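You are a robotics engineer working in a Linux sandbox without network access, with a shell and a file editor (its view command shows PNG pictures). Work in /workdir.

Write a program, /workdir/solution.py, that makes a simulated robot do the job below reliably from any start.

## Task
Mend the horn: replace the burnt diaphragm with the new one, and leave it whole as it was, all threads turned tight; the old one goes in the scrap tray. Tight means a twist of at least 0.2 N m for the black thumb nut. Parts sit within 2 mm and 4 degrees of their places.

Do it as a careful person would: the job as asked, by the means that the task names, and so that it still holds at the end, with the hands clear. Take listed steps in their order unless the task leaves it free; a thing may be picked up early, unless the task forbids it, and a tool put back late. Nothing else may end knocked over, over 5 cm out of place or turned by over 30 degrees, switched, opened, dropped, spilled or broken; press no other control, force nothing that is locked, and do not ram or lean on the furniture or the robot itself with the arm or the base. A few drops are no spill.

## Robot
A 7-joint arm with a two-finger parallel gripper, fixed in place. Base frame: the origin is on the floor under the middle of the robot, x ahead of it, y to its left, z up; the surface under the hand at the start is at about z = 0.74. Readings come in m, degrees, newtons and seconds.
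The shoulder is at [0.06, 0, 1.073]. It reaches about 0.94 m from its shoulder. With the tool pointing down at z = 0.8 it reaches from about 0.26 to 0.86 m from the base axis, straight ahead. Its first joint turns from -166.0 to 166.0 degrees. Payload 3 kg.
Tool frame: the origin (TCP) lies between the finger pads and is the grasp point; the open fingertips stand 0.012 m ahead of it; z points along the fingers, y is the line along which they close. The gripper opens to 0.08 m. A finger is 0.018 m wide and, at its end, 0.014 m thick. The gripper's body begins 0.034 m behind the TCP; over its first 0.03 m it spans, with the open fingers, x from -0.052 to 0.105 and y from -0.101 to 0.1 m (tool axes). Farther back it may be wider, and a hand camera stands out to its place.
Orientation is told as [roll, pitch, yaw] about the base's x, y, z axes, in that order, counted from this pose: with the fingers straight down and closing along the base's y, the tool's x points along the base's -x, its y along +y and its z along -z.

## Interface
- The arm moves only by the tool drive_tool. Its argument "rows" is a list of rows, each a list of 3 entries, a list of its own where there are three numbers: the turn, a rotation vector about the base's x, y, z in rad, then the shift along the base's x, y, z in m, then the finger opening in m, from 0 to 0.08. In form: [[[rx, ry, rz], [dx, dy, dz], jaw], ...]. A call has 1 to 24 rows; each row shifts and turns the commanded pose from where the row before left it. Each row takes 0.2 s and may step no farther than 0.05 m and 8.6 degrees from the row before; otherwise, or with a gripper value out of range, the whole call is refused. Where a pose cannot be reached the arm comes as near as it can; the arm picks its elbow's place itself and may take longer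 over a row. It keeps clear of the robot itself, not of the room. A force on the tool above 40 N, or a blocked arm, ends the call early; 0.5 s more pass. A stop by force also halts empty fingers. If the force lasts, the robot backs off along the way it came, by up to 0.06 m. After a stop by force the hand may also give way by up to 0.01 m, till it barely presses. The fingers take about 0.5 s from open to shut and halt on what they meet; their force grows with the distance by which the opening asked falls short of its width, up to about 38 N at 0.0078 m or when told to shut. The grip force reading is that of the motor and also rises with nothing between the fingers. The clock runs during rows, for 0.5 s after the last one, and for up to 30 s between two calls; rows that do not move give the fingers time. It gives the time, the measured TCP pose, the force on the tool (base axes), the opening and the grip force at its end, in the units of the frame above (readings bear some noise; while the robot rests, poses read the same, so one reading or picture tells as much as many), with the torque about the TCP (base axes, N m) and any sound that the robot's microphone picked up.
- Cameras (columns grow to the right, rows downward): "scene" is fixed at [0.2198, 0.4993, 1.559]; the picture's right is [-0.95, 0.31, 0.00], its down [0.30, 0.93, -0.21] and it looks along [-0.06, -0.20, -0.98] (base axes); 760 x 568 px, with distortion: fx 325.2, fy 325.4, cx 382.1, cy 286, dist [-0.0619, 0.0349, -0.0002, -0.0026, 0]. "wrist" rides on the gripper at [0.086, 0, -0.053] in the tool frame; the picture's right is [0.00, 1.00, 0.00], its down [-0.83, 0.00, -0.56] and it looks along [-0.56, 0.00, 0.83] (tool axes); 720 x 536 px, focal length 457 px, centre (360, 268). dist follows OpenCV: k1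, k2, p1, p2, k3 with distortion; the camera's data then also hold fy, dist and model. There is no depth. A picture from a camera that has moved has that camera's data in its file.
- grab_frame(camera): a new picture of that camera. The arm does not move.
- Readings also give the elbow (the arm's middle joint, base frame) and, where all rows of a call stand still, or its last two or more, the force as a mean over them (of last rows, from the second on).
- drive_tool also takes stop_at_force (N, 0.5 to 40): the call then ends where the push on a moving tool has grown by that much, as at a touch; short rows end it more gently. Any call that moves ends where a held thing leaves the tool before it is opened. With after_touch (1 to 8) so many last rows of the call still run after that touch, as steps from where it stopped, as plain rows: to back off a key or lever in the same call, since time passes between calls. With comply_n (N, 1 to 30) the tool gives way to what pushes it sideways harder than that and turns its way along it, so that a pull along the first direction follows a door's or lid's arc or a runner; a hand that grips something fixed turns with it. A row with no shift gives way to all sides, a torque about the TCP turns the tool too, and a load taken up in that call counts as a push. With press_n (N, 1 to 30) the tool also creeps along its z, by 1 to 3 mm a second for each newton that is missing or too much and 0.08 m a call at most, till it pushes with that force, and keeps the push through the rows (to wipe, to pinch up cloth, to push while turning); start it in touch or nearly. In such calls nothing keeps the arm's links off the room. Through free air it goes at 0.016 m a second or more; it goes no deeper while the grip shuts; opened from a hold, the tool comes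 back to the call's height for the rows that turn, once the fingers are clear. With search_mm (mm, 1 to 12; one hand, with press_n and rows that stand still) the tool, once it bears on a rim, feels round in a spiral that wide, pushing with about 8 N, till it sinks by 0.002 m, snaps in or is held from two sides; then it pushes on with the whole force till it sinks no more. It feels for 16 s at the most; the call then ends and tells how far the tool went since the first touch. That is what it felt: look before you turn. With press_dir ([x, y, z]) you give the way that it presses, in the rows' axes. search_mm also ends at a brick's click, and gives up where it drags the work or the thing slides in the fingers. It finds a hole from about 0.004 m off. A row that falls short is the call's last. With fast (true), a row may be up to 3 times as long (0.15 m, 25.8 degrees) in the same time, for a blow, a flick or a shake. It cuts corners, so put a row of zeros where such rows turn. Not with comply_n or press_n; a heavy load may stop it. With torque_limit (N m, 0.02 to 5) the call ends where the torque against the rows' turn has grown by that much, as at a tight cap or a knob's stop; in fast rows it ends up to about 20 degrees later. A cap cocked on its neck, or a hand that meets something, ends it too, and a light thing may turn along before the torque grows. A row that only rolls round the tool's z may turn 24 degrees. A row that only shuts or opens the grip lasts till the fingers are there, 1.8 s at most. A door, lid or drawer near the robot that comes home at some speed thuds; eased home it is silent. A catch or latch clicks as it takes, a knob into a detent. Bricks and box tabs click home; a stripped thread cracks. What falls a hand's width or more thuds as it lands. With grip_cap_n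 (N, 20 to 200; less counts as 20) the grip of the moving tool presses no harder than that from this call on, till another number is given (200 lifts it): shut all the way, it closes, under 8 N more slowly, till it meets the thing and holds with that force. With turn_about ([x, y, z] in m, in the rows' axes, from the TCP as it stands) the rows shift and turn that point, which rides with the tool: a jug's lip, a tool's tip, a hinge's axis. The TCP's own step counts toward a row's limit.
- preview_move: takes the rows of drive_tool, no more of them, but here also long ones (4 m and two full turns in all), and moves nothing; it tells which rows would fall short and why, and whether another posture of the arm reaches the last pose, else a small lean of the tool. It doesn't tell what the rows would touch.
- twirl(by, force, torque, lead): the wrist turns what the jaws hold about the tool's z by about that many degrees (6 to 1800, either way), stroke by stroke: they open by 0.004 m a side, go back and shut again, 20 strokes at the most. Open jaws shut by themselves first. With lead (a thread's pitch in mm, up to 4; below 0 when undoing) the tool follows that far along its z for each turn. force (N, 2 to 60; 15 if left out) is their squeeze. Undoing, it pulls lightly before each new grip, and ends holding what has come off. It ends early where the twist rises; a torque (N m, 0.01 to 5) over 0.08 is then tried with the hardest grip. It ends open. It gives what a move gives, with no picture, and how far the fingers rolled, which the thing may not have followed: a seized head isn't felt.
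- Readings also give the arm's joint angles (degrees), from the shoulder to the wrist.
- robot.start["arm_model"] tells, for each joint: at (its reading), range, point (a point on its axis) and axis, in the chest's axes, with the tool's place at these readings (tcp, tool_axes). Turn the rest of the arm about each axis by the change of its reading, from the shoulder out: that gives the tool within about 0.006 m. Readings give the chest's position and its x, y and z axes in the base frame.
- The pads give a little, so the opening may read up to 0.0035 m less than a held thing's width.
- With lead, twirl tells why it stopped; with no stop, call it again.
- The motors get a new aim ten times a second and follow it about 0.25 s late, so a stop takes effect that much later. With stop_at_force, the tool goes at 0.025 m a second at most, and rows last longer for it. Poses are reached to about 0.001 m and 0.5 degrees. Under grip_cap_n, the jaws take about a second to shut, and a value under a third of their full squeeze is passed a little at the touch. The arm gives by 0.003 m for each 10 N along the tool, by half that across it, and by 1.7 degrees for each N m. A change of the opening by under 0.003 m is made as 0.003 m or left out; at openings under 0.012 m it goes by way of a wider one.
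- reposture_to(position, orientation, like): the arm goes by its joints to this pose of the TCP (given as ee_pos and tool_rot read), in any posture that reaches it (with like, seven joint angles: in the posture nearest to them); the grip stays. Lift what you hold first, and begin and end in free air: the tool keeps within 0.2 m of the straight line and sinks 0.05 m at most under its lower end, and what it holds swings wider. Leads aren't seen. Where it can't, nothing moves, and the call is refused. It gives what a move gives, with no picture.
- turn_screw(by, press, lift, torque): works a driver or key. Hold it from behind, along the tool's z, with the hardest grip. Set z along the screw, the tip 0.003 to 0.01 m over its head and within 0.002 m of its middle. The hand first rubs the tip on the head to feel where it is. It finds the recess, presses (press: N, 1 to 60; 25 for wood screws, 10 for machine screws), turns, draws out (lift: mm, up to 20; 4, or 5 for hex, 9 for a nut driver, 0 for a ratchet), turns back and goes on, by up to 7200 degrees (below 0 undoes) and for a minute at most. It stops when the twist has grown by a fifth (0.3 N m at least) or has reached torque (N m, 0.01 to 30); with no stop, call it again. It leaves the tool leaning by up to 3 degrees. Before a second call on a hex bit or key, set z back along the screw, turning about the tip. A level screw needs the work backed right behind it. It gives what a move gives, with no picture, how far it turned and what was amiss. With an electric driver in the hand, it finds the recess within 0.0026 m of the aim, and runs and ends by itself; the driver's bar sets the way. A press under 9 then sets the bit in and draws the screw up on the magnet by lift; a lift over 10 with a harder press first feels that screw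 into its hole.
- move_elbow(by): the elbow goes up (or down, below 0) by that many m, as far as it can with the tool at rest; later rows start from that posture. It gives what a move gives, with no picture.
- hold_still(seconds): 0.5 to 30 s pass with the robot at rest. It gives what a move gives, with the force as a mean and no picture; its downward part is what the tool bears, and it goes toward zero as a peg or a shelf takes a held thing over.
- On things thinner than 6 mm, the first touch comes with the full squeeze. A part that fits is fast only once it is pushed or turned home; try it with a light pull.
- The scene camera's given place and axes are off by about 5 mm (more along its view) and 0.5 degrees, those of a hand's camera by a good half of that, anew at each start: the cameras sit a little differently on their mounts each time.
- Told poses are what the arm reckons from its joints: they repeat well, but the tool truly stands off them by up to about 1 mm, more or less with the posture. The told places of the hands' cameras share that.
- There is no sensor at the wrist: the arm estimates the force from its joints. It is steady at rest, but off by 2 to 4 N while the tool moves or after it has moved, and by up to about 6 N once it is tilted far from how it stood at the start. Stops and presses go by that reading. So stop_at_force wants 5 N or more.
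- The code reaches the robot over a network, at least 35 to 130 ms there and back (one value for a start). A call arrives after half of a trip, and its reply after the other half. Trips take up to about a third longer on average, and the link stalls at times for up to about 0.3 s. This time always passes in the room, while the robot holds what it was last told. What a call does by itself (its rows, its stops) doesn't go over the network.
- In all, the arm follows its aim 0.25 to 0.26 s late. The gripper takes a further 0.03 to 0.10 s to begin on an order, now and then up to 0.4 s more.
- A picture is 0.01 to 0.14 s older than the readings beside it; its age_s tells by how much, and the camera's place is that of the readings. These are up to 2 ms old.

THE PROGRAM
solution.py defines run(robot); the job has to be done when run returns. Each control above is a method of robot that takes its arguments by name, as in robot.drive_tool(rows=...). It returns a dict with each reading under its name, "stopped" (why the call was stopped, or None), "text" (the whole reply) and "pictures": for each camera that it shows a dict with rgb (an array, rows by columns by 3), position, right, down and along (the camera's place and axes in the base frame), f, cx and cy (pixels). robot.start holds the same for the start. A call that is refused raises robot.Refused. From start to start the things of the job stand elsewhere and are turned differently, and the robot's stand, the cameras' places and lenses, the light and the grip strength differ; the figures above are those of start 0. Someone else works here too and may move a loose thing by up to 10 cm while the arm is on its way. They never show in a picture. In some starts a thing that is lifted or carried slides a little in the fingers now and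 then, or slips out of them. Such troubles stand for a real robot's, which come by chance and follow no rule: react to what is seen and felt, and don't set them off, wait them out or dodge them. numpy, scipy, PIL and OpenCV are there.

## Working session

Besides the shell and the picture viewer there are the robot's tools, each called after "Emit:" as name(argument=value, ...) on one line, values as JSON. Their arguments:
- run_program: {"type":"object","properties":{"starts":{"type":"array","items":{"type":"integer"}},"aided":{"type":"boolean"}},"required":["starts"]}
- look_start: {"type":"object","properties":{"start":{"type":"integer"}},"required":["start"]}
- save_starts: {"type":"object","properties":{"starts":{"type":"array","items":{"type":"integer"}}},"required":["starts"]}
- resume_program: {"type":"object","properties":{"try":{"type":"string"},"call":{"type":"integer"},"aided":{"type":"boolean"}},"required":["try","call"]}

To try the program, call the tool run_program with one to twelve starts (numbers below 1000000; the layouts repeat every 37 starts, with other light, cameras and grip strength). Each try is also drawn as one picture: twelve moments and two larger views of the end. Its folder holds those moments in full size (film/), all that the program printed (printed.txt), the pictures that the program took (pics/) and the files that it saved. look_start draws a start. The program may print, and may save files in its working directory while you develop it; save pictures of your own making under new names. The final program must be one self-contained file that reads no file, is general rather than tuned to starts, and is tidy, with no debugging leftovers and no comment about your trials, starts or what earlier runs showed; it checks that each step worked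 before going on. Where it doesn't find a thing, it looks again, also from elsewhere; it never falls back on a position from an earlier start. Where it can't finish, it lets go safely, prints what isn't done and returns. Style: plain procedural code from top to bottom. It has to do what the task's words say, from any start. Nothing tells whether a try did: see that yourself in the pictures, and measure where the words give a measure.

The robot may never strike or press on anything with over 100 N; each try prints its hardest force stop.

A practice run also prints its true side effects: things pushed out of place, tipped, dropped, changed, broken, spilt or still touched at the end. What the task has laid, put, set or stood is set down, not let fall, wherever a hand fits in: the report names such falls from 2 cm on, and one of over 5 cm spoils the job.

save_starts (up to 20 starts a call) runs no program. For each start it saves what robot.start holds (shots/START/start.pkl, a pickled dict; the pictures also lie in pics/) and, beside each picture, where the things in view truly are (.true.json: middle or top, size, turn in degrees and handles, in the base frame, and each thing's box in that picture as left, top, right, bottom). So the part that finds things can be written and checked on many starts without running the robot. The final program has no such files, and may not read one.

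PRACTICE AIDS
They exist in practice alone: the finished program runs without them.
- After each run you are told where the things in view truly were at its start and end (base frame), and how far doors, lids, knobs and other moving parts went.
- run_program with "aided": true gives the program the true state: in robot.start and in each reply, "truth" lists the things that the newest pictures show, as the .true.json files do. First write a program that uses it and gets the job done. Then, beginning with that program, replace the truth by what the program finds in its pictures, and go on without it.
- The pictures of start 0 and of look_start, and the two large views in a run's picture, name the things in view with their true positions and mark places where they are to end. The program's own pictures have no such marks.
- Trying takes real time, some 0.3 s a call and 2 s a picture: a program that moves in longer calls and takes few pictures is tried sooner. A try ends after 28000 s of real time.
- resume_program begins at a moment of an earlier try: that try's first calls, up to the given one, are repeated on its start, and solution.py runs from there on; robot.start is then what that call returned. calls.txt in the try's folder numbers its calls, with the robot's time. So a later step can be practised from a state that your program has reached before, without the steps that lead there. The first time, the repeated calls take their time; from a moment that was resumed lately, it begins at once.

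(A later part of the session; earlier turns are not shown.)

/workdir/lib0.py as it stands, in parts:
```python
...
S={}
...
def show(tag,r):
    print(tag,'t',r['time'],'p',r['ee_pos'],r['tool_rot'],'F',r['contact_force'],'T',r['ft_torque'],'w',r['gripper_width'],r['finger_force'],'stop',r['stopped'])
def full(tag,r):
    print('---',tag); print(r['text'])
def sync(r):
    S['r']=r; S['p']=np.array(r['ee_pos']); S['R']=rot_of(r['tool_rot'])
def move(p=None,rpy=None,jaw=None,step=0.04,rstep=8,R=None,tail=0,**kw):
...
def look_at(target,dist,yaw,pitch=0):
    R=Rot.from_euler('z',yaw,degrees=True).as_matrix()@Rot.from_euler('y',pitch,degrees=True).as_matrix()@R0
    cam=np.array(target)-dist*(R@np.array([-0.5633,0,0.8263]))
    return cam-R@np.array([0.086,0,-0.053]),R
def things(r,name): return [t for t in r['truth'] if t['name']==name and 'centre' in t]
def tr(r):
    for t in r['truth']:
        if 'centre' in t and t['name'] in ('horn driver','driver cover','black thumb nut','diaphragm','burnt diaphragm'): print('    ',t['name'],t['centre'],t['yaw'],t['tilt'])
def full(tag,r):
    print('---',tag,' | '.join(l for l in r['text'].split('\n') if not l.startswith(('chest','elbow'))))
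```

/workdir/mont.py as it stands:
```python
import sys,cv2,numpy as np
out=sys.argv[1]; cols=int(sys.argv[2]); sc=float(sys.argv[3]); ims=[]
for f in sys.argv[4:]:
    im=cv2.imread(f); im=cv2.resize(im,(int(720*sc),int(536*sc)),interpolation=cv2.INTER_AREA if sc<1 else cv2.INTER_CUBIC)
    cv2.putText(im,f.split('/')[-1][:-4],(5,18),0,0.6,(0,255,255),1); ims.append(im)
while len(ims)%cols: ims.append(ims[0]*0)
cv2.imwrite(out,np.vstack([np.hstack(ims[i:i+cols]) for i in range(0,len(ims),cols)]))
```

```bash
cd /workdir; d=$(ls -d runs/* | tail -1); echo $d; grep -v -E "^(    |back|turn)" $d/printed.txt | sed 's/mean force[^|]*|//' | cut -c1-260; ls $d/pics/*.png | xargs -n1 basename | xargs; tail -1 $d/calls.txt
```

```text
runs/010_start11
--- over time: 289.1 | ee_pos: [0.2601, 0.3499, 0.9203] | tool_rot: [0.2, 0.2, 39.7] | contact_force: [0.7, 0.9, -1.7] | ft_torque: [-0.22, 0.18, -0.07] | gripper_width: 0.0245 | finger_force: 41.0 | joint angles: [-0.8, -19.4, 64.8, 153.6, 29.1, 38.8, -0.5] |
down t 292.7 p [0.2605, 0.3497, 0.7549] [0.1, -0.1, 39.8] F [-0.6, 1.2, -2.7] T [-0.12, -0.16, -0.07] w 0.0245 40.5 stop stopped in row 6: the force on the tool changed by as much as was asked; the commanded pose now lies on the row's line, as far along as the
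above t 298.9 p [0.4569, 0.4523, 0.9291] [-0.4, 0.3, -40.1] F [-2.7, 0.9, -2.0] T [-0.17, -0.29, -0.09] w 0.0395 0.0 stop None
down t 302.0 p [0.4562, 0.4532, 0.8694] [-0.3, 0.2, -39.8] F [0.1, 1.2, -1.1] T [-0.08, 0.07, 0.01] w 0.0395 0.1 stop None
pull t 306.4 p [0.4582, 0.4525, 0.8699] [0.1, 0.2, -160.1] F [2.6, 4.8, -11.0] T [-0.29, -0.34, -0.11] w 0.0247 41.2 stop None
pull t 314.3 p [0.4578, 0.4522, 0.871] [0.1, 0.3, -160.5] F [0.5, -1.3, -6.3] T [-0.06, -0.01, 0.13] w 0.0245 41.0 stop None
pull t 322.1 p [0.4575, 0.4524, 0.8713] [0.5, 0.3, -160.3] F [-0.6, -0.8, -5.7] T [-0.27, -0.22, -0.1] w 0.0245 40.9 stop None
pull t 330.0 p [0.4575, 0.4521, 0.8724] [0.2, 0.3, -160.2] F [1.8, -2.9, -4.3] T [-0.03, 0.0, -0.13] w 0.0245 40.8 stop None
pull t 337.9 p [0.4583, 0.4525, 0.8729] [0.1, 0.4, -160.4] F [3.5, 2.8, -6.1] T [-0.16, -0.15, -0.15] w 0.0245 41.7 stop None
pull t 345.8 p [0.459, 0.4526, 0.8736] [0.3, 0.4, -160.3] F [2.3, 0.3, -7.6] T [0.13, -0.36, 0.04] w 0.0245 41.0 stop None
pull t 353.4 p [0.459, 0.4525, 0.8742] [0.3, 0.0, -159.8] F [4.1, 4.0, -8.9] T [-0.48, -0.18, 0.02] w 0.0245 41.5 stop None
pull t 361.3 p [0.4585, 0.4525, 0.8751] [0.1, 0.1, -159.8] F [5.0, 2.4, -8.9] T [-0.02, 0.13, 0.17] w 0.0245 40.6 stop None
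pull t 369.2 p [0.4585, 0.4526, 0.8757] [0.2, 0.4, -159.8] F [3.5, 1.8, -7.5] T [-0.13, -0.27, 0.12] w 0.0245 40.7 stop None
pull t 377.1 p [0.4565, 0.4534, 0.8788] [0.1, 0.4, -160.3] F [-1.5, 1.1, -1.3] T [-0.04, -0.2, -0.02] w 0.0245 41.2 stop None
144.36327576637268
lift t 378.4 p [0.4567, 0.4529, 0.8941] [0.1, 0.4, -160.3] F [-1.5, 0.0, -1.9] T [0.02, -0.08, -0.17] w 0.0245 40.7 stop None
--- over time: 384.9 | ee_pos: [0.3201, 0.3201, 0.921] | tool_rot: [-0.1, 0.0, 39.8] | contact_force: [0.5, 0.5, -1.3] | ft_torque: [-0.21, 0.07, -0.09] | gripper_width: 0.0245 | finger_force: 40.7 | joint angles: [-58.1, 25.0, 105.0, 151.1, -37.5, 42.3, 38.1]
down t 388.3 p [0.3202, 0.3197, 0.7553] [0.1, 0.0, 39.8] F [-2.0, -0.6, -2.2] T [-0.19, -0.19, 0.15] w 0.0245 41.4 stop stopped in row 6: the force on the tool changed by as much as was asked; the commanded pose now lies on the row's line, as far along as the 
horn t 393.8 p [0.4123, 0.4752, 0.9387] [-0.4, 0.2, -0.1] F [-1.6, 0.0, -3.1] T [-0.2, -0.27, -0.03] w 0.0446 0.0 stop None
horn t 396.9 p [0.4173, 0.4708, 0.9389] [0.0, -0.2, 90.3] F [-1.7, 2.2, -1.6] T [-0.22, -0.16, -0.01] w 0.0446 0.0 stop None
above t 399.3 p [0.4174, 0.4743, 0.9301] [0.3, -0.1, 29.5] F [-1.5, 1.0, -1.8] T [-0.32, -0.05, -0.06] w 0.0395 0.0 stop None
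down t 402.4 p [0.4163, 0.4746, 0.869] [0.3, -0.1, 29.7] F [-1.5, 3.0, -0.9] T [-0.41, -0.02, -0.2] w 0.0395 0.1 stop None
--- grip time: 403.4 | ee_pos: [0.4163, 0.4746, 0.8691] | tool_rot: [0.2, -0.1, 29.7] | contact_force: [-1.5, 3.6, -0.8] |  ft_torque: [-0.51, -0.07, -0.2] | gripper_width: 0.0167 | finger_force: 40.6 | joint angles: [5.3, 36.3, 49.9, 115.9, -39.0, 45.8, 48.7]
--- lift time: 406.7 | ee_pos: [0.4182, 0.4749, 0.9297] | tool_rot: [0.3, -0.1, 29.7] | contact_force: [-0.9, 1.0, -5.5] | ft_torque: [-0.27, -0.06, -0.02] | gripper_width: 0.0167 | finger_force: 41.2 | joint angles: [0.1, 30.8, 56.6, 115.3, -33.0, 51.3, 44.9]
carry t 409.1 p [0.5796, 0.3504, 0.9302] [0.0, 0.0, 89.5] F [0.5, 2.1, -4.8] T [-0.27, 0.11, -0.06] w 0.0167 41.1 stop None
carry t 410.5 p [0.5801, 0.3501, 0.7942] [-0.1, 0.0, 90.0] F [-1.6, 1.0, -2.9] T [-0.21, -0.24, 0.19] w 0.0167 40.8 stop None
--- down time: 412.3 | ee_pos: [0.5807, 0.3505, 0.7766] | tool_rot: [-0.1, 0.0, 90.0] | contact_force: [-0.4, 0.4, -2.2] | ft_torque: [0.01, 0.27, 0.18] | gripper_width: 0.0167 | finger_force: 41.0 | joint angles: [-10.4, 55.2, 47.9, 104.3, -55.7, 47.6, -23.5]
horn t 417.5 p [0.4169, 0.4652, 0.9277] [-0.2, 0.1, 90.0] F [0.3, 0.7, -1.7] T [0.03, 0.05, -0.16] w 0.0397 0.0 stop None
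horn t 419.9 p [0.4095, 0.4698, 0.9274] [0.0, -0.1, 30.0] F [-0.5, 1.8, -4.5] T [-0.22, -0.06, -0.12] w 0.0397 0.1 stop None
horn t 421.4 p [0.4482, 0.4925, 0.9212] [0.4, 30.2, 30.2] F [0.5, 3.1, -2.0] T [-0.43, 0.34, 0.08] w 0.0397 0.1 stop None
[{'name': 'diaphragm', 'centre': [0.564, 0.577, 0.749], 'size': [0.058, 0.058, 0.018], 'yaw': -95.0, 'tilt': 0, 'foot_top_z': [0.74, 0.758]}, {'name': 'burnt diaphragm', 'centre': [0.417, 0.475, 0.841], 'size': [0.058, 0.058, 0.018], 'yaw': 1.0, 'tilt': 0, 'fo
077_wrist.png 082_wrist.png 120_wrist.png 125_wrist.png 131_wrist.png 134_wrist.png 136_wrist.png 140_wrist.png 142_wrist.png 147_wrist.png 150_wrist.png 153_wrist.png 155_wrist.png 157_wrist.png
134 421.6 s grab_frame
```

```bash
cd /workdir/runs/010_start11/pics; python3 /workdir/mont.py /workdir/view/m.png 3 0.88 120_wrist.png 125_wrist.png 131_wrist.png 140_wrist.png 142_wrist.png 150_wrist.png 153_wrist.png 155_wrist.png 157_wrist.png
```

```text
(no output)
```

View /workdir/view/m.png

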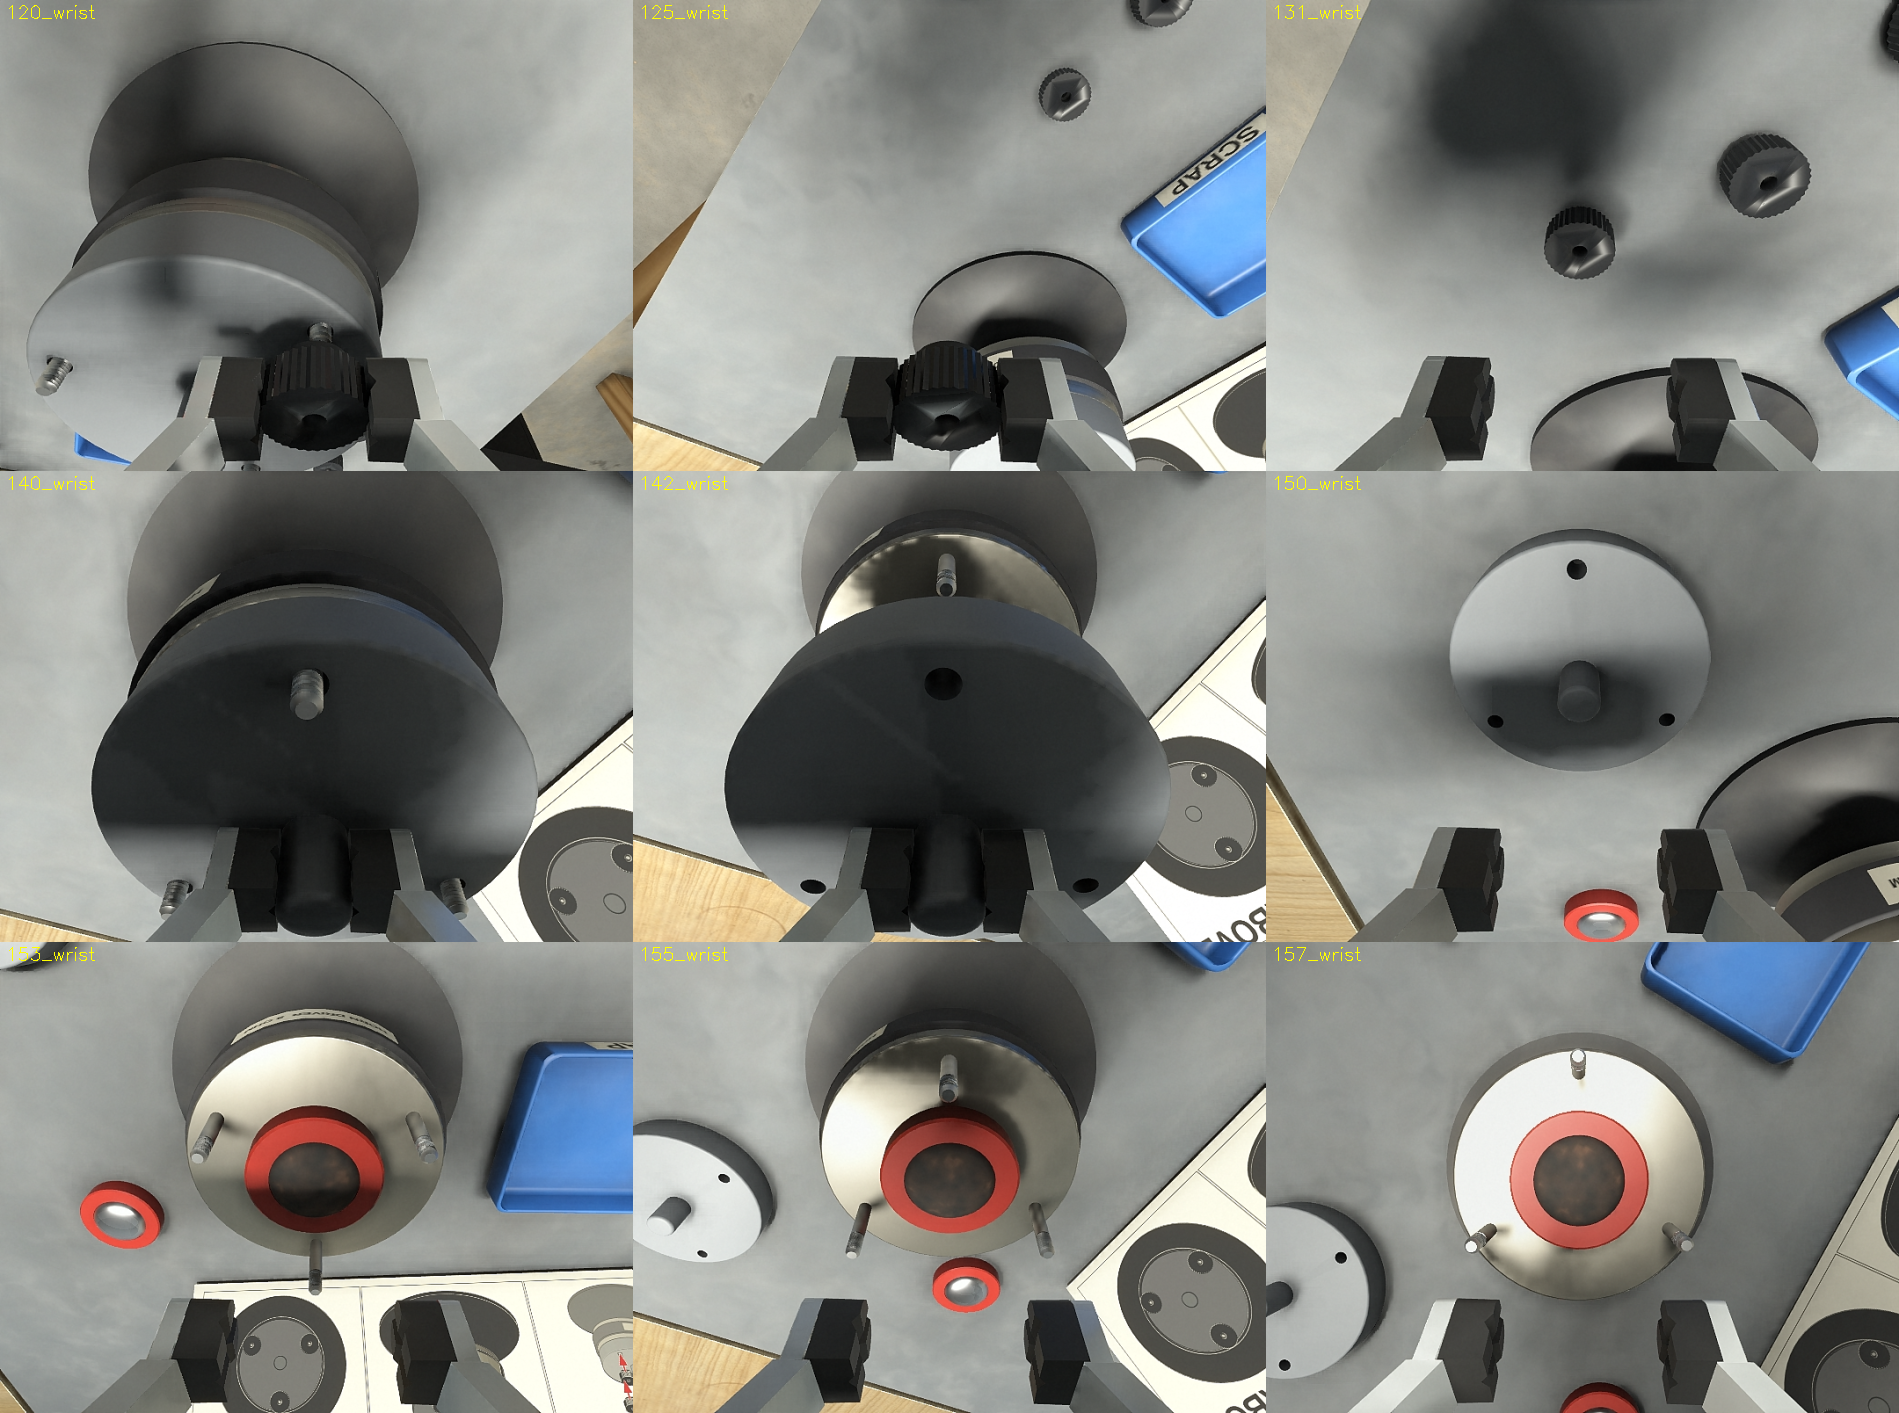

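```bash
cd /workdir; cat > body.py <<'E'
import time
Z=[0,0,0]
def run(robot):
    S['robot']=robot; sync(robot.start); S['jaw']=0.04
    G=lambda: tr(robot.grab_frame(camera='wrist'))
    H=np.array([0.417,0.475])
    r=move([*H,0.92],[0,0,30],jaw=0.074)
    r=robot.move_elbow(by=0.3); full('elbow',r); sync(r)
    r=move([*H,0.846],stop_at_force=8); show('down',r); G()
    r=move(jaw=0.0,grip_cap_n=200); show('grip',r); G()
    for i in range(4):
        r=move(S['p']+[0,0,0.003],stop_at_force=20,tail=2); show('lift',r)
    r=move([*H,0.92]); G()
    r=move([0.23,0.5,0.92],[0,0,90]); G()
    r=move([0.23,0.5,0.78]); r=move([0.23,0.5,0.745],stop_at_force=6,step=0.005); show('tray',r); G()
    r=move(jaw=0.07); r=move([0.23,0.5,0.92]); G()
    for yaw in (90,30):
        p,R=look_at([0.417,0.475,0.84],0.17,yaw,0)
        r=move(p,R=R); show('horn',r); g=robot.grab_frame(camera='wrist')
    D=[0.564,0.577]
    r=move([*D,0.92],[0,0,125],jaw=0.078); G()
    r=move([*D,0.81]); G()
    r=move([*D,0.754],stop_at_force=8); show('down',r)
    r=move(jaw=0.0); show('grip',r); G()
    r=move([*D,0.92]); G()
    r=move([*H,0.92],[0,0,30]); G()
    r=move([*H,0.865]); G()
    r=move([*H,0.84],stop_at_force=6,step=0.003); show('seat',r); G()
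    r=robot.drive_tool(rows=[[Z,Z,0.0]]*10,press_n=15,search_mm=4); full('search',r); sync(r); G()
    r=move(jaw=0.074); r=move([*H,0.92]); G()
    C=[0.580,0.352]
    r=move([*C,0.92],[0,0,90],jaw=0.04)
    r=move([*C,0.80]);r=move([*C,0.777],stop_at_force=8); show('down',r)
    r=move(jaw=0.0); show('grip',r); G()
    r=move([*C,0.93]); G()
    r=move([*H,0.93],[0,0,30]); G()
    r=move([*H,0.905]); G()
    r=move([*H,0.86],stop_at_force=6,step=0.003); show('seat',r); G()
E
cat lib0.py body.py > solution.py
```

```text
(no output)
```

Emit:
resume_program(try="runs/010_start11", call=134, aided=true)

```text
start 11: the program ran to its end; ended at 487 s after 57 calls; force stops 1, the hardest at 40 N; side effects: hd cover is still touched; picture: runs/011_start11/film.png
truly, at the start (base frame, m): horn driver middle [0.417, 0.475, 0.801], turned 1.0 degrees; diaphragm middle [0.564, 0.577, 0.749], turned -95.0 degrees; driver cover middle [0.417, 0.475, 0.854], turned 1.0 degrees; black thumb nut middle [0.416, 0.521, 0.862], turned 1.0 degrees; black thumb nut middle [0.378, 0.452, 0.862], turned 1.0 degrees; black thumb nut middle [0.457, 0.453, 0.862], turned 1.0 degrees; scrap tray top [0.23, 0.5, 0.744], turned 0.0 degrees; scrap tray middle [0.23, 0.5, 0.752], turned 0.0 degrees; horn driver leaflet middle [0.306, 0.736, 0.873], turned 4.0 degrees
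truly, at the end (base frame, m): horn driver middle [0.417, 0.475, 0.801], turned 1.0 degrees; driver cover middle [0.413, 0.473, 0.885], turned 2.0 degrees; black thumb nut middle [0.26, 0.35, 0.748], turned 84.0 degrees; black thumb nut middle [0.2, 0.351, 0.748], turned 175.0 degrees; black thumb nut middle [0.566, 0.345, 0.748], turned -25.0 degrees; burnt diaphragm middle [0.229, 0.501, 0.753], turned 60.0 degrees; scrap tray top [0.23, 0.5, 0.744], turned 0.0 degrees; scrap tray middle [0.23, 0.5, 0.752], turned 0.0 degrees; horn driver leaflet middle [0.306, 0.736, 0.873], turned 4.0 degrees
one
     horn driver [0.417, 0.475, 0.801] 1.0 0
     diaphragm [0.417, 0.476, 0.841] 171.0 0
     driver cover [0.579, 0.347, 0.765] 61.0 3
     black thumb nut [0.26, 0.35, 0.748] 84.0 0
     black thumb nut [0.2, 0.351, 0.748] 175.0 0
     horn driver [0.417, 0.475, 0.802] 1.0 0
     diaphragm [0.417, 0.476, 0.841] 170.0 0
     driver cover [0.579, 0.347, 0.765] 61.0 3
     black thumb nut [0.26, 0.35, 0.748] 84.0 0
     black thumb nut [0.2, 0.351, 0.748] 175.0 0
down t 479.2 p [0.5793, 0.3515, 0.7781] [0.2, 0.0, 89.9] F [-1.5, 1.6, 0.3] T [-0.26, -0.04, -0.14] w 0.0397 0.0 stop stopped in row 1: the force on the tool changed by as much as was asked; the commanded pose now lies on the row's line, as far along as the tool got
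grip t 480.4 p [0.5797, 0.3516, 0.7782] [0.0, 0.1, 89.9] F [-2.1, 0.8, 2.0] T [-0.25, 0.02, -0.19] w 0.0165 40.4 stop None
     horn driver [0.417, 0.475, 0.802] 1.0 0
     diaphragm [0.417, 0.476, 0.841] 170.0 0
     driver cover [0.58, 0.348, 0.766] 62.0 0
     black thumb nut [0.26, 0.35, 0.748] 84.0 0
     black thumb nut [0.2, 0.351, 0.748] 175.0 0
     horn driver [0.417, 0.475, 0.802] 1.0 0
     diaphragm [0.417, 0.476, 0.841] 170.0 0
     driver cover [0.58, 0.348, 0.917] 62.0 0
     black thumb nut [0.26, 0.35, 0.748] 84.0 0
     black thumb nut [0.2, 0.351, 0.748] 175.0 0
     black thumb nut [0.566, 0.345, 0.748] -25.0 0
     horn driver [0.417, 0.475, 0.802] 1.0 0
     diaphragm [0.417, 0.476, 0.841] 170.0 0
     driver cover [0.413, 0.472, 0.917] 3.0 0
     black thumb nut [0.26, 0.35, 0.748] 84.0 0
     black thumb nut [0.2, 0.351, 0.748] 175.0 0
     black thumb nut [0.566, 0.345, 0.748] -25.0 0
     horn driver [0.417, 0.475, 0.802] 1.0 0
     diaphragm [0.417, 0.476, 0.841] 170.0 0
     driver cover [0.412, 0.473, 0.893] 3.0 0
     black thumb nut [0.26, 0.35, 0.748] 84.0 0
     black thumb nut [0.2, 0.351, 0.748] 175.0 0
     black thumb nut [0.566, 0.345, 0.748] -25.0 0
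seat t 487.2 p [0.4172, 0.475, 0.8978] [0.0, 0.0, 29.9] F [-0.9, -0.4, -0.6] T [-0.27, -0.25, -0.07] w 0.0165 41.3 stop stopped in row 5: the force on the tool changed by as much as was asked; the commanded pose now lies on the row's line, as far along as the tool got
     horn driver [0.417, 0.475, 0.801] 1.0 0
     diaphragm [0.417, 0.476, 0.841] 170.0 0
     driver cover [0.413, 0.473, 0.885] 2.0 0
     black thumb nut [0.26, 0.35, 0.748] 84.0 0
     black thumb nut [0.2, 0.351, 0.748] 175.0 0
     black thumb nut [0.566, 0.345, 0.748] -25.0 0
```

```bash
cd /workdir; d=$(ls -d runs/* | tail -1); echo $d; grep -v -E "(thumb|horn driver)" $d/printed.txt | sed 's/mean force[^|]*|//' | uniq | cut -c1-460 | awk '!(/^    / && seen[$0]++)'; ls $d/pics/*.png | xargs -n1 basename | xargs; tail -1 $d/calls.txt
```

```text
runs/011_start11
--- elbow time: 423.2 | ee_pos: [0.4166, 0.475, 0.9199] | tool_rot: [0.1, -0.2, 30.2] | contact_force: [-1.3, -0.3, -1.8] | ft_torque: [0.13, 0.02, -0.04] | gripper_width: 0.0743 | finger_force: 0.2 | joint angles: [32.5, 20.0, 21.3, 117.2, -10.2, 44.3, 29.8] | out of reach, approached as far as the arm can: row 1 | stops so far: 1, the hardest at 40 N
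down t 426.8 p [0.4174, 0.475, 0.8459] [0.0, -0.2, 30.1] F [-0.3, 0.8, -1.9] T [-0.13, 0.01, -0.16] w 0.0743 0.1 stop None
     diaphragm [0.564, 0.577, 0.749] -95.0 0
     driver cover [0.579, 0.347, 0.765] 61.0 3
     burnt diaphragm [0.417, 0.476, 0.841] 1.0 0
grip t 428.5 p [0.4173, 0.475, 0.846] [0.0, -0.2, 30.1] F [-0.3, 0.7, -2.0] T [-0.11, -0.01, -0.17] w 0.0566 41.1 stop None
lift t 429.9 p [0.4171, 0.4748, 0.8487] [0.0, -0.2, 30.1] F [-0.7, 1.0, -3.6] T [-0.11, -0.01, -0.24] w 0.0566 40.3 stop None
lift t 431.1 p [0.4172, 0.4747, 0.852] [0.0, -0.2, 30.1] F [-1.6, 1.8, -2.7] T [-0.23, -0.02, -0.23] w 0.0566 40.8 stop None
lift t 432.3 p [0.4172, 0.4749, 0.8549] [0.0, -0.2, 30.1] F [-0.1, 2.0, -3.0] T [-0.17, 0.03, -0.17] w 0.0566 40.8 stop None
lift t 433.6 p [0.4171, 0.4749, 0.858] [0.0, -0.2, 30.1] F [-0.3, 1.5, -3.5] T [-0.17, -0.01, -0.11] w 0.0566 40.3 stop None
     burnt diaphragm [0.417, 0.476, 0.915] 1.0 0
     burnt diaphragm [0.23, 0.501, 0.915] 61.0 0
tray t 440.4 p [0.2297, 0.5, 0.7578] [-0.3, -0.1, 89.9] F [-0.5, 0.8, 0.2] T [-0.22, 0.03, 0.05] w 0.0566 40.9 stop stopped in row 6: the force on the tool changed by as much as was asked; the commanded pose now lies on the row's line, as far along as the tool got
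     burnt diaphragm [0.229, 0.501, 0.753] 60.0 0
horn t 444.9 p [0.4173, 0.4659, 0.928] [0.2, 0.0, 90.2] F [-0.5, 1.0, -2.7] T [-0.11, -0.09, -0.04] w 0.0695 0.1 stop None
horn t 447.2 p [0.4084, 0.4695, 0.9274] [0.0, 0.2, 29.9] F [-1.5, 0.2, -2.8] T [-0.15, -0.11, 0.04] w 0.0695 0.2 stop None
down t 455.0 p [0.564, 0.5767, 0.7542] [0.0, 0.1, 125.1] F [-2.0, 0.6, -3.2] T [-0.09, -0.2, -0.03] w 0.0775 0.1 stop None
grip t 456.6 p [0.564, 0.5766, 0.754] [0.0, 0.1, 125.1] F [-2.1, 0.5, -3.4] T [-0.07, -0.2, -0.04] w 0.0568 40.7 stop None
     diaphragm [0.563, 0.578, 0.914] -95.0 0
     diaphragm [0.417, 0.475, 0.916] 170.0 1
     diaphragm [0.416, 0.476, 0.86] 170.0 0
seat t 465.2 p [0.417, 0.4752, 0.8461] [-0.2, -0.2, 30.2] F [0.1, 1.5, -0.9] T [-0.2, -0.1, 0.0] w 0.0568 41.2 stop stopped in row 9: the force on the tool changed by as much as was asked; the commanded pose now lies on the row's line, as far along as the tool got
     diaphragm [0.416, 0.476, 0.841] 170.0 0
--- search time: 471.2 | ee_pos: [0.4179, 0.4754, 0.8457] | tool_rot: [-0.4, -0.1, 29.5] | contact_force: [1.1, 0.1, -3.7] |  ft_torque: [-0.02, 0.04, 0.01] | gripper_width: 0.0566 | finger_force: 40.7 | joint angles: [35.5, 28.3, 17.6, 117.1, -14.6, 36.6, 33.4] | joints allow a turn about the tool's z of: [130.0, -270.0] | the tool went since the first touch: [0.0007, 0.0005, -0.0004] | stops so far: 1, the hardest at 40 N | stopped in row 10: it sank and
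     diaphragm [0.417, 0.476, 0.841] 171.0 0
     diaphragm [0.417, 0.476, 0.841] 170.0 0
down t 479.2 p [0.5793, 0.3515, 0.7781] [0.2, 0.0, 89.9] F [-1.5, 1.6, 0.3] T [-0.26, -0.04, -0.14] w 0.0397 0.0 stop stopped in row 1: the force on the tool changed by as much as was asked; the commanded pose now lies on the row's line, as far along as the tool got
grip t 480.4 p [0.5797, 0.3516, 0.7782] [0.0, 0.1, 89.9] F [-2.1, 0.8, 2.0] T [-0.25, 0.02, -0.19] w 0.0165 40.4 stop None
     driver cover [0.58, 0.348, 0.766] 62.0 0
     driver cover [0.58, 0.348, 0.917] 62.0 0
     driver cover [0.413, 0.472, 0.917] 3.0 0
     driver cover [0.412, 0.473, 0.893] 3.0 0
seat t 487.2 p [0.4172, 0.475, 0.8978] [0.0, 0.0, 29.9] F [-0.9, -0.4, -0.6] T [-0.27, -0.25, -0.07] w 0.0165 41.3 stop stopped in row 5: the force on the tool changed by as much as was asked; the commanded pose now lies on the row's line, as far along as the tool got
     driver cover [0.413, 0.473, 0.885] 2.0 0
159_wrist.png 163_wrist.png 165_wrist.png 171_wrist.png 173_wrist.png 176_wrist.png 180_wrist.png 182_wrist.png 184_wrist.png 186_wrist.png 188_wrist.png 191_wrist.png 193_wrist.png 195_wrist.png 197_wrist.png 200_wrist.png 202_wrist.png 205_wrist.png 210_wrist.png 212_wrist.png 214_wrist.png 216_wrist.png 218_wrist.png
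191 487.3 s grab_frame
```

View /workdir/runs/011_start11/film.png

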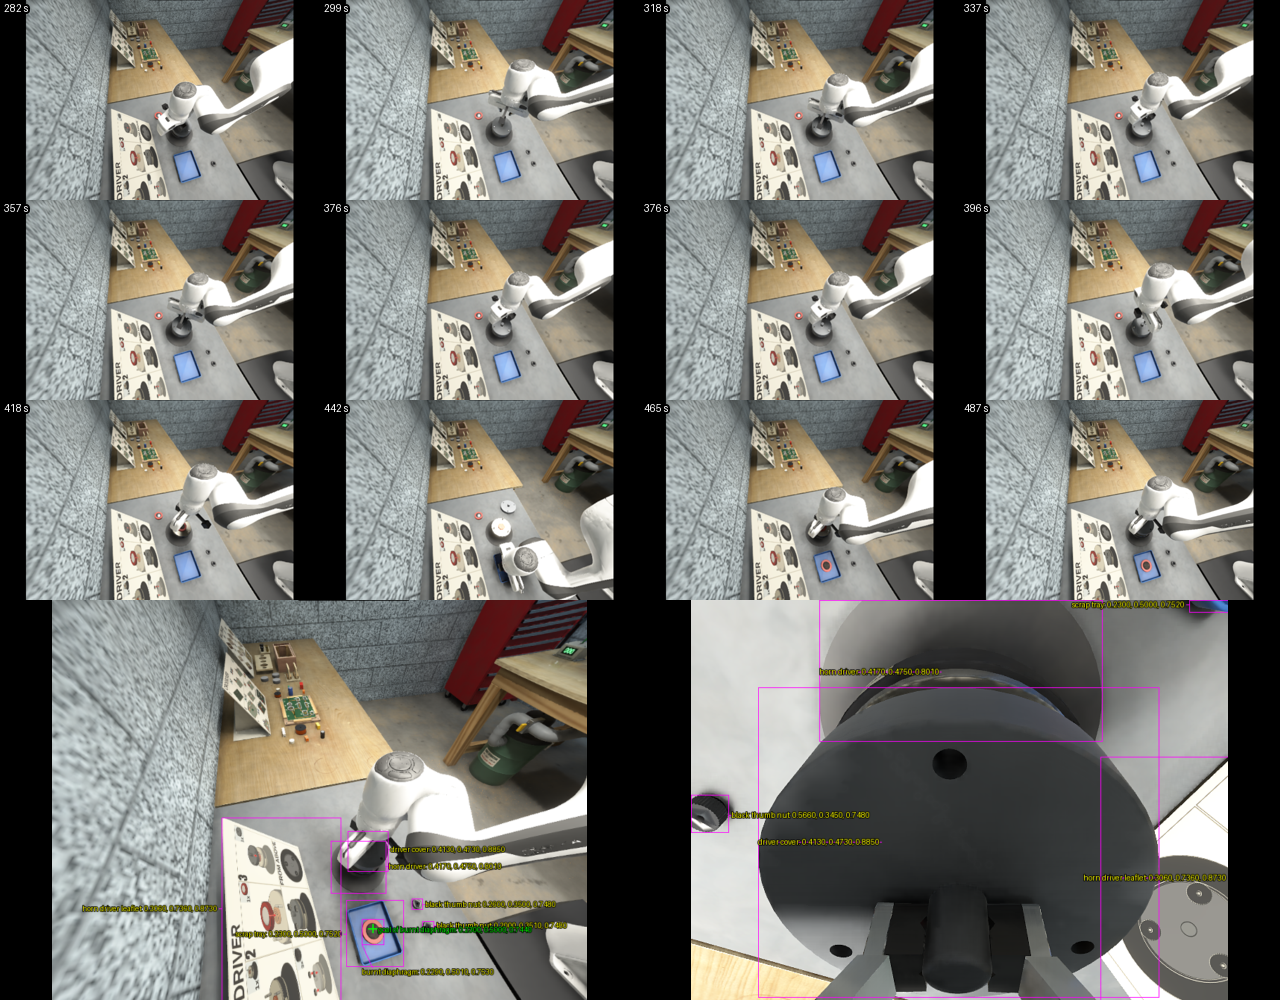

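```bash
cd /workdir; diff <(head -134 runs/011_start11/calls.txt) runs/010_start11/calls.txt | head -40; sed -n 132,138p runs/011_start11/calls.txt; head -12 runs/011_start11/printed.txt | cut -c1-200;  cd runs/011_start11/pics; python3 /workdir/mont.py /workdir/view/m.png 3 0.7 159_wrist.png 165_wrist.png 176_wrist.png 184_wrist.png 191_wrist.png 193_wrist.png 197_wrist.png 200_wrist.png 205_wrist.png
```

```text
103,134c103,134
< 103 384.4 s drive_tool
< 104 384.6 s grab_frame
< 105 386.0 s drive_tool
< 106 388.0 s drive_tool
< 107 389.0 s drive_tool
< 108 390.0 s drive_tool
< 109 390.1 s grab_frame
< 110 391.4 s drive_tool
< 111 393.1 s drive_tool
< 112 393.2 s grab_frame
< 113 396.2 s drive_tool
< 114 396.3 s grab_frame
< 115 398.6 s drive_tool
< 116 401.6 s drive_tool
< 117 402.6 s drive_tool
< 118 402.8 s grab_frame
< 119 406.0 s drive_tool
< 120 406.1 s grab_frame
< 121 408.4 s drive_tool
< 122 409.8 s drive_tool
< 123 410.9 s drive_tool
< 124 411.1 s grab_frame
< 125 412.1 s drive_tool
< 126 413.3 s drive_tool
< 127 413.4 s grab_frame
< 128 414.5 s drive_tool
< 129 416.1 s drive_tool
< 130 416.2 s grab_frame
< 131 418.5 s drive_tool
< 132 418.6 s grab_frame
< 133 420.0 s drive_tool
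< 134 420.2 s grab_frame
---
> 103 384.9 s drive_tool
> 104 385.0 s grab_frame
> 105 386.4 s drive_tool
> 106 388.3 s drive_tool
> 107 389.4 s drive_tool
> 108 390.4 s drive_tool
132 418.6 s grab_frame
133 420.0 s drive_tool
134 420.2 s grab_frame
135 421.6 s drive_tool
136 423.2 s move_elbow
137 426.8 s drive_tool
138 427.0 s grab_frame
--- elbow time: 423.2 | ee_pos: [0.4166, 0.475, 0.9199] | tool_rot: [0.1, -0.2, 30.2] | contact_force: [-1.3, -0.3, -1.8] | ft_torque: [0.13, 0.02, -0.04] | gripper_width: 0.0743 | finger_force: 0.2 |
down t 426.8 p [0.4174, 0.475, 0.8459] [0.0, -0.2, 30.1] F [-0.3, 0.8, -1.9] T [-0.13, 0.01, -0.16] w 0.0743 0.1 stop None
     horn driver [0.417, 0.475, 0.802] 1.0 0
     diaphragm [0.564, 0.577, 0.749] -95.0 0
     driver cover [0.579, 0.347, 0.765] 61.0 3
     black thumb nut [0.26, 0.35, 0.748] 84.0 0
     black thumb nut [0.2, 0.351, 0.748] 175.0 0
     burnt diaphragm [0.417, 0.476, 0.841] 1.0 0
grip t 428.5 p [0.4173, 0.475, 0.846] [0.0, -0.2, 30.1] F [-0.3, 0.7, -2.0] T [-0.11, -0.01, -0.17] w 0.0566 41.1 stop None
     horn driver [0.417, 0.475, 0.802] 1.0 0
     diaphragm [0.564, 0.577, 0.749] -95.0 0
     driver cover [0.579, 0.347, 0.765] 61.0 3
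```

View /workdir/view/m.png

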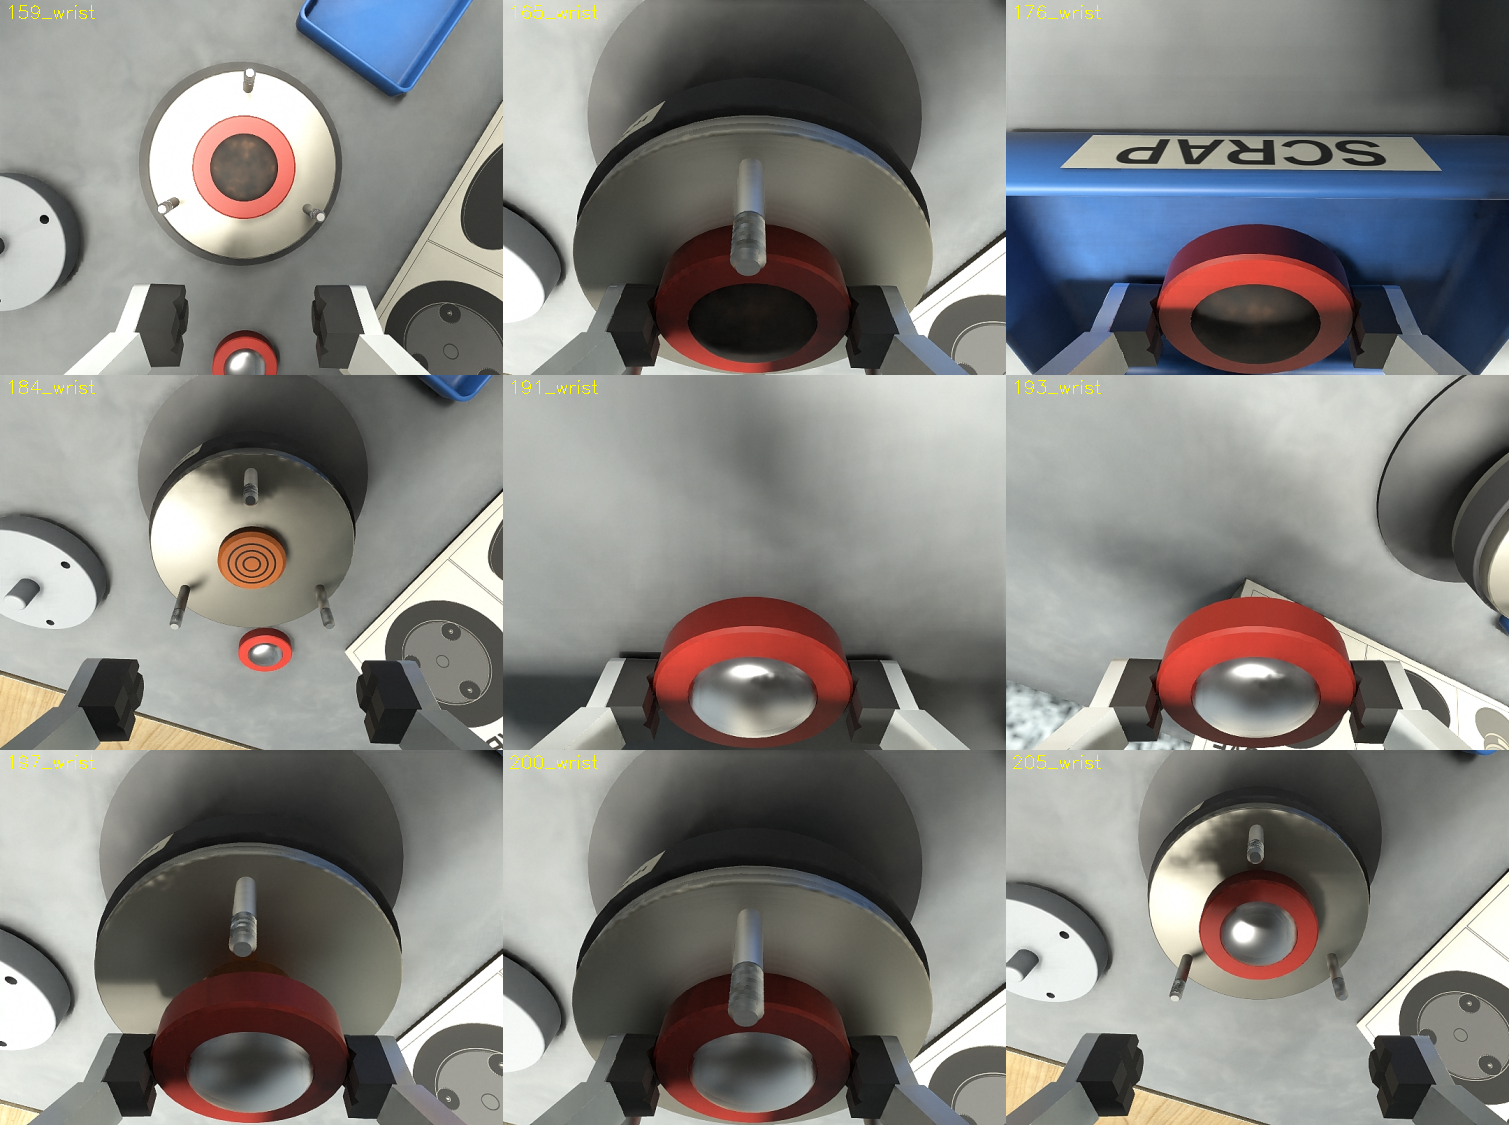

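```bash
cd /workdir; cat > body.py <<'E'
import time
Z=[0,0,0]
def run(robot):
    S['robot']=robot; sync(robot.start); S['jaw']=0.0
    def G():
        g=robot.grab_frame(camera='wrist'); tr(g); return g
    H=np.array([0.417,0.475])
    r=move(S['p']+[0,0,0.005]); g=G()
    c=things(g,'driver cover')[0]
    d=H-np.array(c['centre'][:2])
    r=move(S['p']+[d[0]+0.002,d[1],0],[0,0,30-(c['yaw']-1)]); g=G()
    r=move([*S['p'][:2],0.86],stop_at_force=6,step=0.003); show('seat',r); G()
    r=robot.drive_tool(rows=[[Z,Z,0.0]]*24,press_n=10,search_mm=4); full('search',r); sync(r); G()
    r=move([*S['p'][:2],0.86],stop_at_force=8,step=0.003); show('seat',r); G()
    r=move(jaw=0.04); r=move([*H,0.93]); G()
    for N,stud,err in (([0.26,0.35],[0.416,0.521],0),([0.2,0.351],[0.3775,0.452],0.002)):
        r=move([*N,0.92],[0,0,90],jaw=0.045)
        r=move([*N,0.78]); r=move([*N,0.755],stop_at_force=8)
        r=move(jaw=0.0); show('grip',r)
        r=move([*N,0.92]); G()
        r=move([stud[0]+err,stud[1],0.92],[0,0,180]); 
        r=move([stud[0]+err,stud[1],0.888]); G()
        r=move([stud[0]+err,stud[1],0.865],stop_at_force=6,step=0.002); show('touch',r); G()
        if err:
            r=robot.drive_tool(rows=[[Z,Z,0.0]]*24,press_n=8,search_mm=4); full('search',r); sync(r); G()
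        for i in range(5):
            r=robot.twirl(by=1800,lead=1.0,force=20,torque=0.35); full('twirl',r); G()
            if r['stopped']: break
        sync(r); S['jaw']=0.04
        r=move([*S['p'][:2],0.93]); G()
        r=move(None,[0,0,60])
        r=robot.move_elbow(by=0.3); full('elbow',r); sync(r)
E
cat lib0.py body.py > solution.py
```

```text
(no output)
```

Emit:
resume_program(try="runs/011_start11", call=191, aided=true)

```text
start 11: the program ran to its end; ended at 720 s after 54 calls; force stops 0; side effects: none; picture: runs/012_start11/film.png
truly, at the start (base frame, m): horn driver middle [0.417, 0.475, 0.801], turned 1.0 degrees; diaphragm middle [0.564, 0.577, 0.749], turned -95.0 degrees; driver cover middle [0.417, 0.475, 0.854], turned 1.0 degrees; black thumb nut middle [0.416, 0.521, 0.862], turned 1.0 degrees; black thumb nut middle [0.378, 0.452, 0.862], turned 1.0 degrees; black thumb nut middle [0.457, 0.453, 0.862], turned 1.0 degrees; scrap tray top [0.23, 0.5, 0.744], turned 0.0 degrees; scrap tray middle [0.23, 0.5, 0.752], turned 0.0 degrees; horn driver leaflet middle [0.306, 0.736, 0.873], turned 4.0 degrees
truly, at the end (base frame, m): horn driver middle [0.416, 0.475, 0.802], turned 0.0 degrees; diaphragm middle [0.417, 0.475, 0.841], turned 170.0 degrees; driver cover middle [0.569, 0.348, 0.762], turned 62.0 degrees; black thumb nut middle [0.209, 0.264, 0.748], turned 79.0 degrees; black thumb nut middle [0.377, 0.452, 0.862], turned -99.0 degrees; burnt diaphragm middle [0.229, 0.501, 0.753], turned 60.0 degrees; scrap tray top [0.23, 0.5, 0.744], turned 0.0 degrees; scrap tray middle [0.23, 0.5, 0.752], turned 0.0 degrees; horn driver leaflet middle [0.307, 0.74, 0.873], turned 4.0 degrees
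.04] | gripper_width: 0.0399 | finger_force: 0.0 | joint angles: [94.2, 23.4, -38.8, 126.2, 24.1, 37.6, 118.9] | stops so far: 1, the hardest at 40 N | fingers rolled: 1160.0 | strokes: 7
     horn driver [0.416, 0.475, 0.802] 1.0 0
     diaphragm [0.417, 0.475, 0.841] 170.0 0
     driver cover [0.569, 0.348, 0.762] 62.0 0
     black thumb nut [0.209, 0.264, 0.748] 79.0 0
     black thumb nut [0.377, 0.452, 0.865] 176.0 0
     burnt diaphragm [0.229, 0.501, 0.753] 60.0 0
--- twirl time: 686.5 | ee_pos: [0.3772, 0.4509, 0.8709] | tool_rot: [-0.2, -0.4, -81.4] | contact_force: [-1.4, 0.7, -2.4] | mean force: [-1.13, 0.38, -2.19] | ft_torque: [-0.32, -0.25, 0.13] | gripper_width: 0.0388 | finger_force: 0.1 | joint angles: [96.0, 24.4, -40.7, 125.8, 25.5, 38.5, 118.8] | stops so far: 1, the hardest at 40 N | fingers rolled: 900.0 | strokes: 6
     horn driver [0.416, 0.475, 0.802] 0.0 0
     diaphragm [0.417, 0.475, 0.841] 170.0 0
     driver cover [0.569, 0.348, 0.762] 62.0 0
     black thumb nut [0.209, 0.264, 0.748] 79.0 0
     black thumb nut [0.377, 0.452, 0.862] -6.0 0
     burnt diaphragm [0.229, 0.501, 0.753] 60.0 0
--- twirl time: 717.3 | ee_pos: [0.3773, 0.4513, 0.8707] | tool_rot: [0.1, 0.3, 60.1] | contact_force: [-1.1, 0.2, -3.9] | mean force: [-1.17, 0.29, -3.82] | ft_torque: [-0.08, -0.21, -0.09] | gripper_width: 0.0388 | finger_force: 0.0 | joint angles: [61.6, 18.6, -6.6, 126.8, 3.7, 35.2, -7.8] | stops so far: 1, the hardest at 40 N | fingers rolled: 87.0 | strokes: 4 | stopped: the twist at the wrist rose to the torque asked for
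     horn driver [0.416, 0.475, 0.802] 0.0 0
     diaphragm [0.417, 0.475, 0.841] 170.0 0
     driver cover [0.569, 0.348, 0.762] 62.0 0
     black thumb nut [0.209, 0.264, 0.748] 79.0 0
     black thumb nut [0.377, 0.452, 0.862] -99.0 0
     burnt diaphragm [0.229, 0.501, 0.753] 60.0 0
     horn driver [0.416, 0.475, 0.802] 0.0 0
     diaphragm [0.417, 0.475, 0.841] 170.0 0
     driver cover [0.569, 0.348, 0.762] 62.0 0
     black thumb nut [0.209, 0.264, 0.748] 79.0 0
     black thumb nut [0.377, 0.452, 0.862] -99.0 0
     burnt diaphragm [0.229, 0.501, 0.753] 60.0 0
--- elbow time: 720.4 | ee_pos: [0.3771, 0.4516, 0.9301] | tool_rot: [0.1, 0.3, 60.1] | contact_force: [-1.3, 1.5, -3.3] | ft_torque: [-0.26, -0.26, -0.09] | gripper_width: 0.0388 | finger_force: 0.2 | joint angles: [61.4, 11.8, -6.6, 125.9, 2.1, 42.7, -6.7] | out of reach, approached as far as the arm can: row 1 | stops so far: 1, the hardest at 40 N
```

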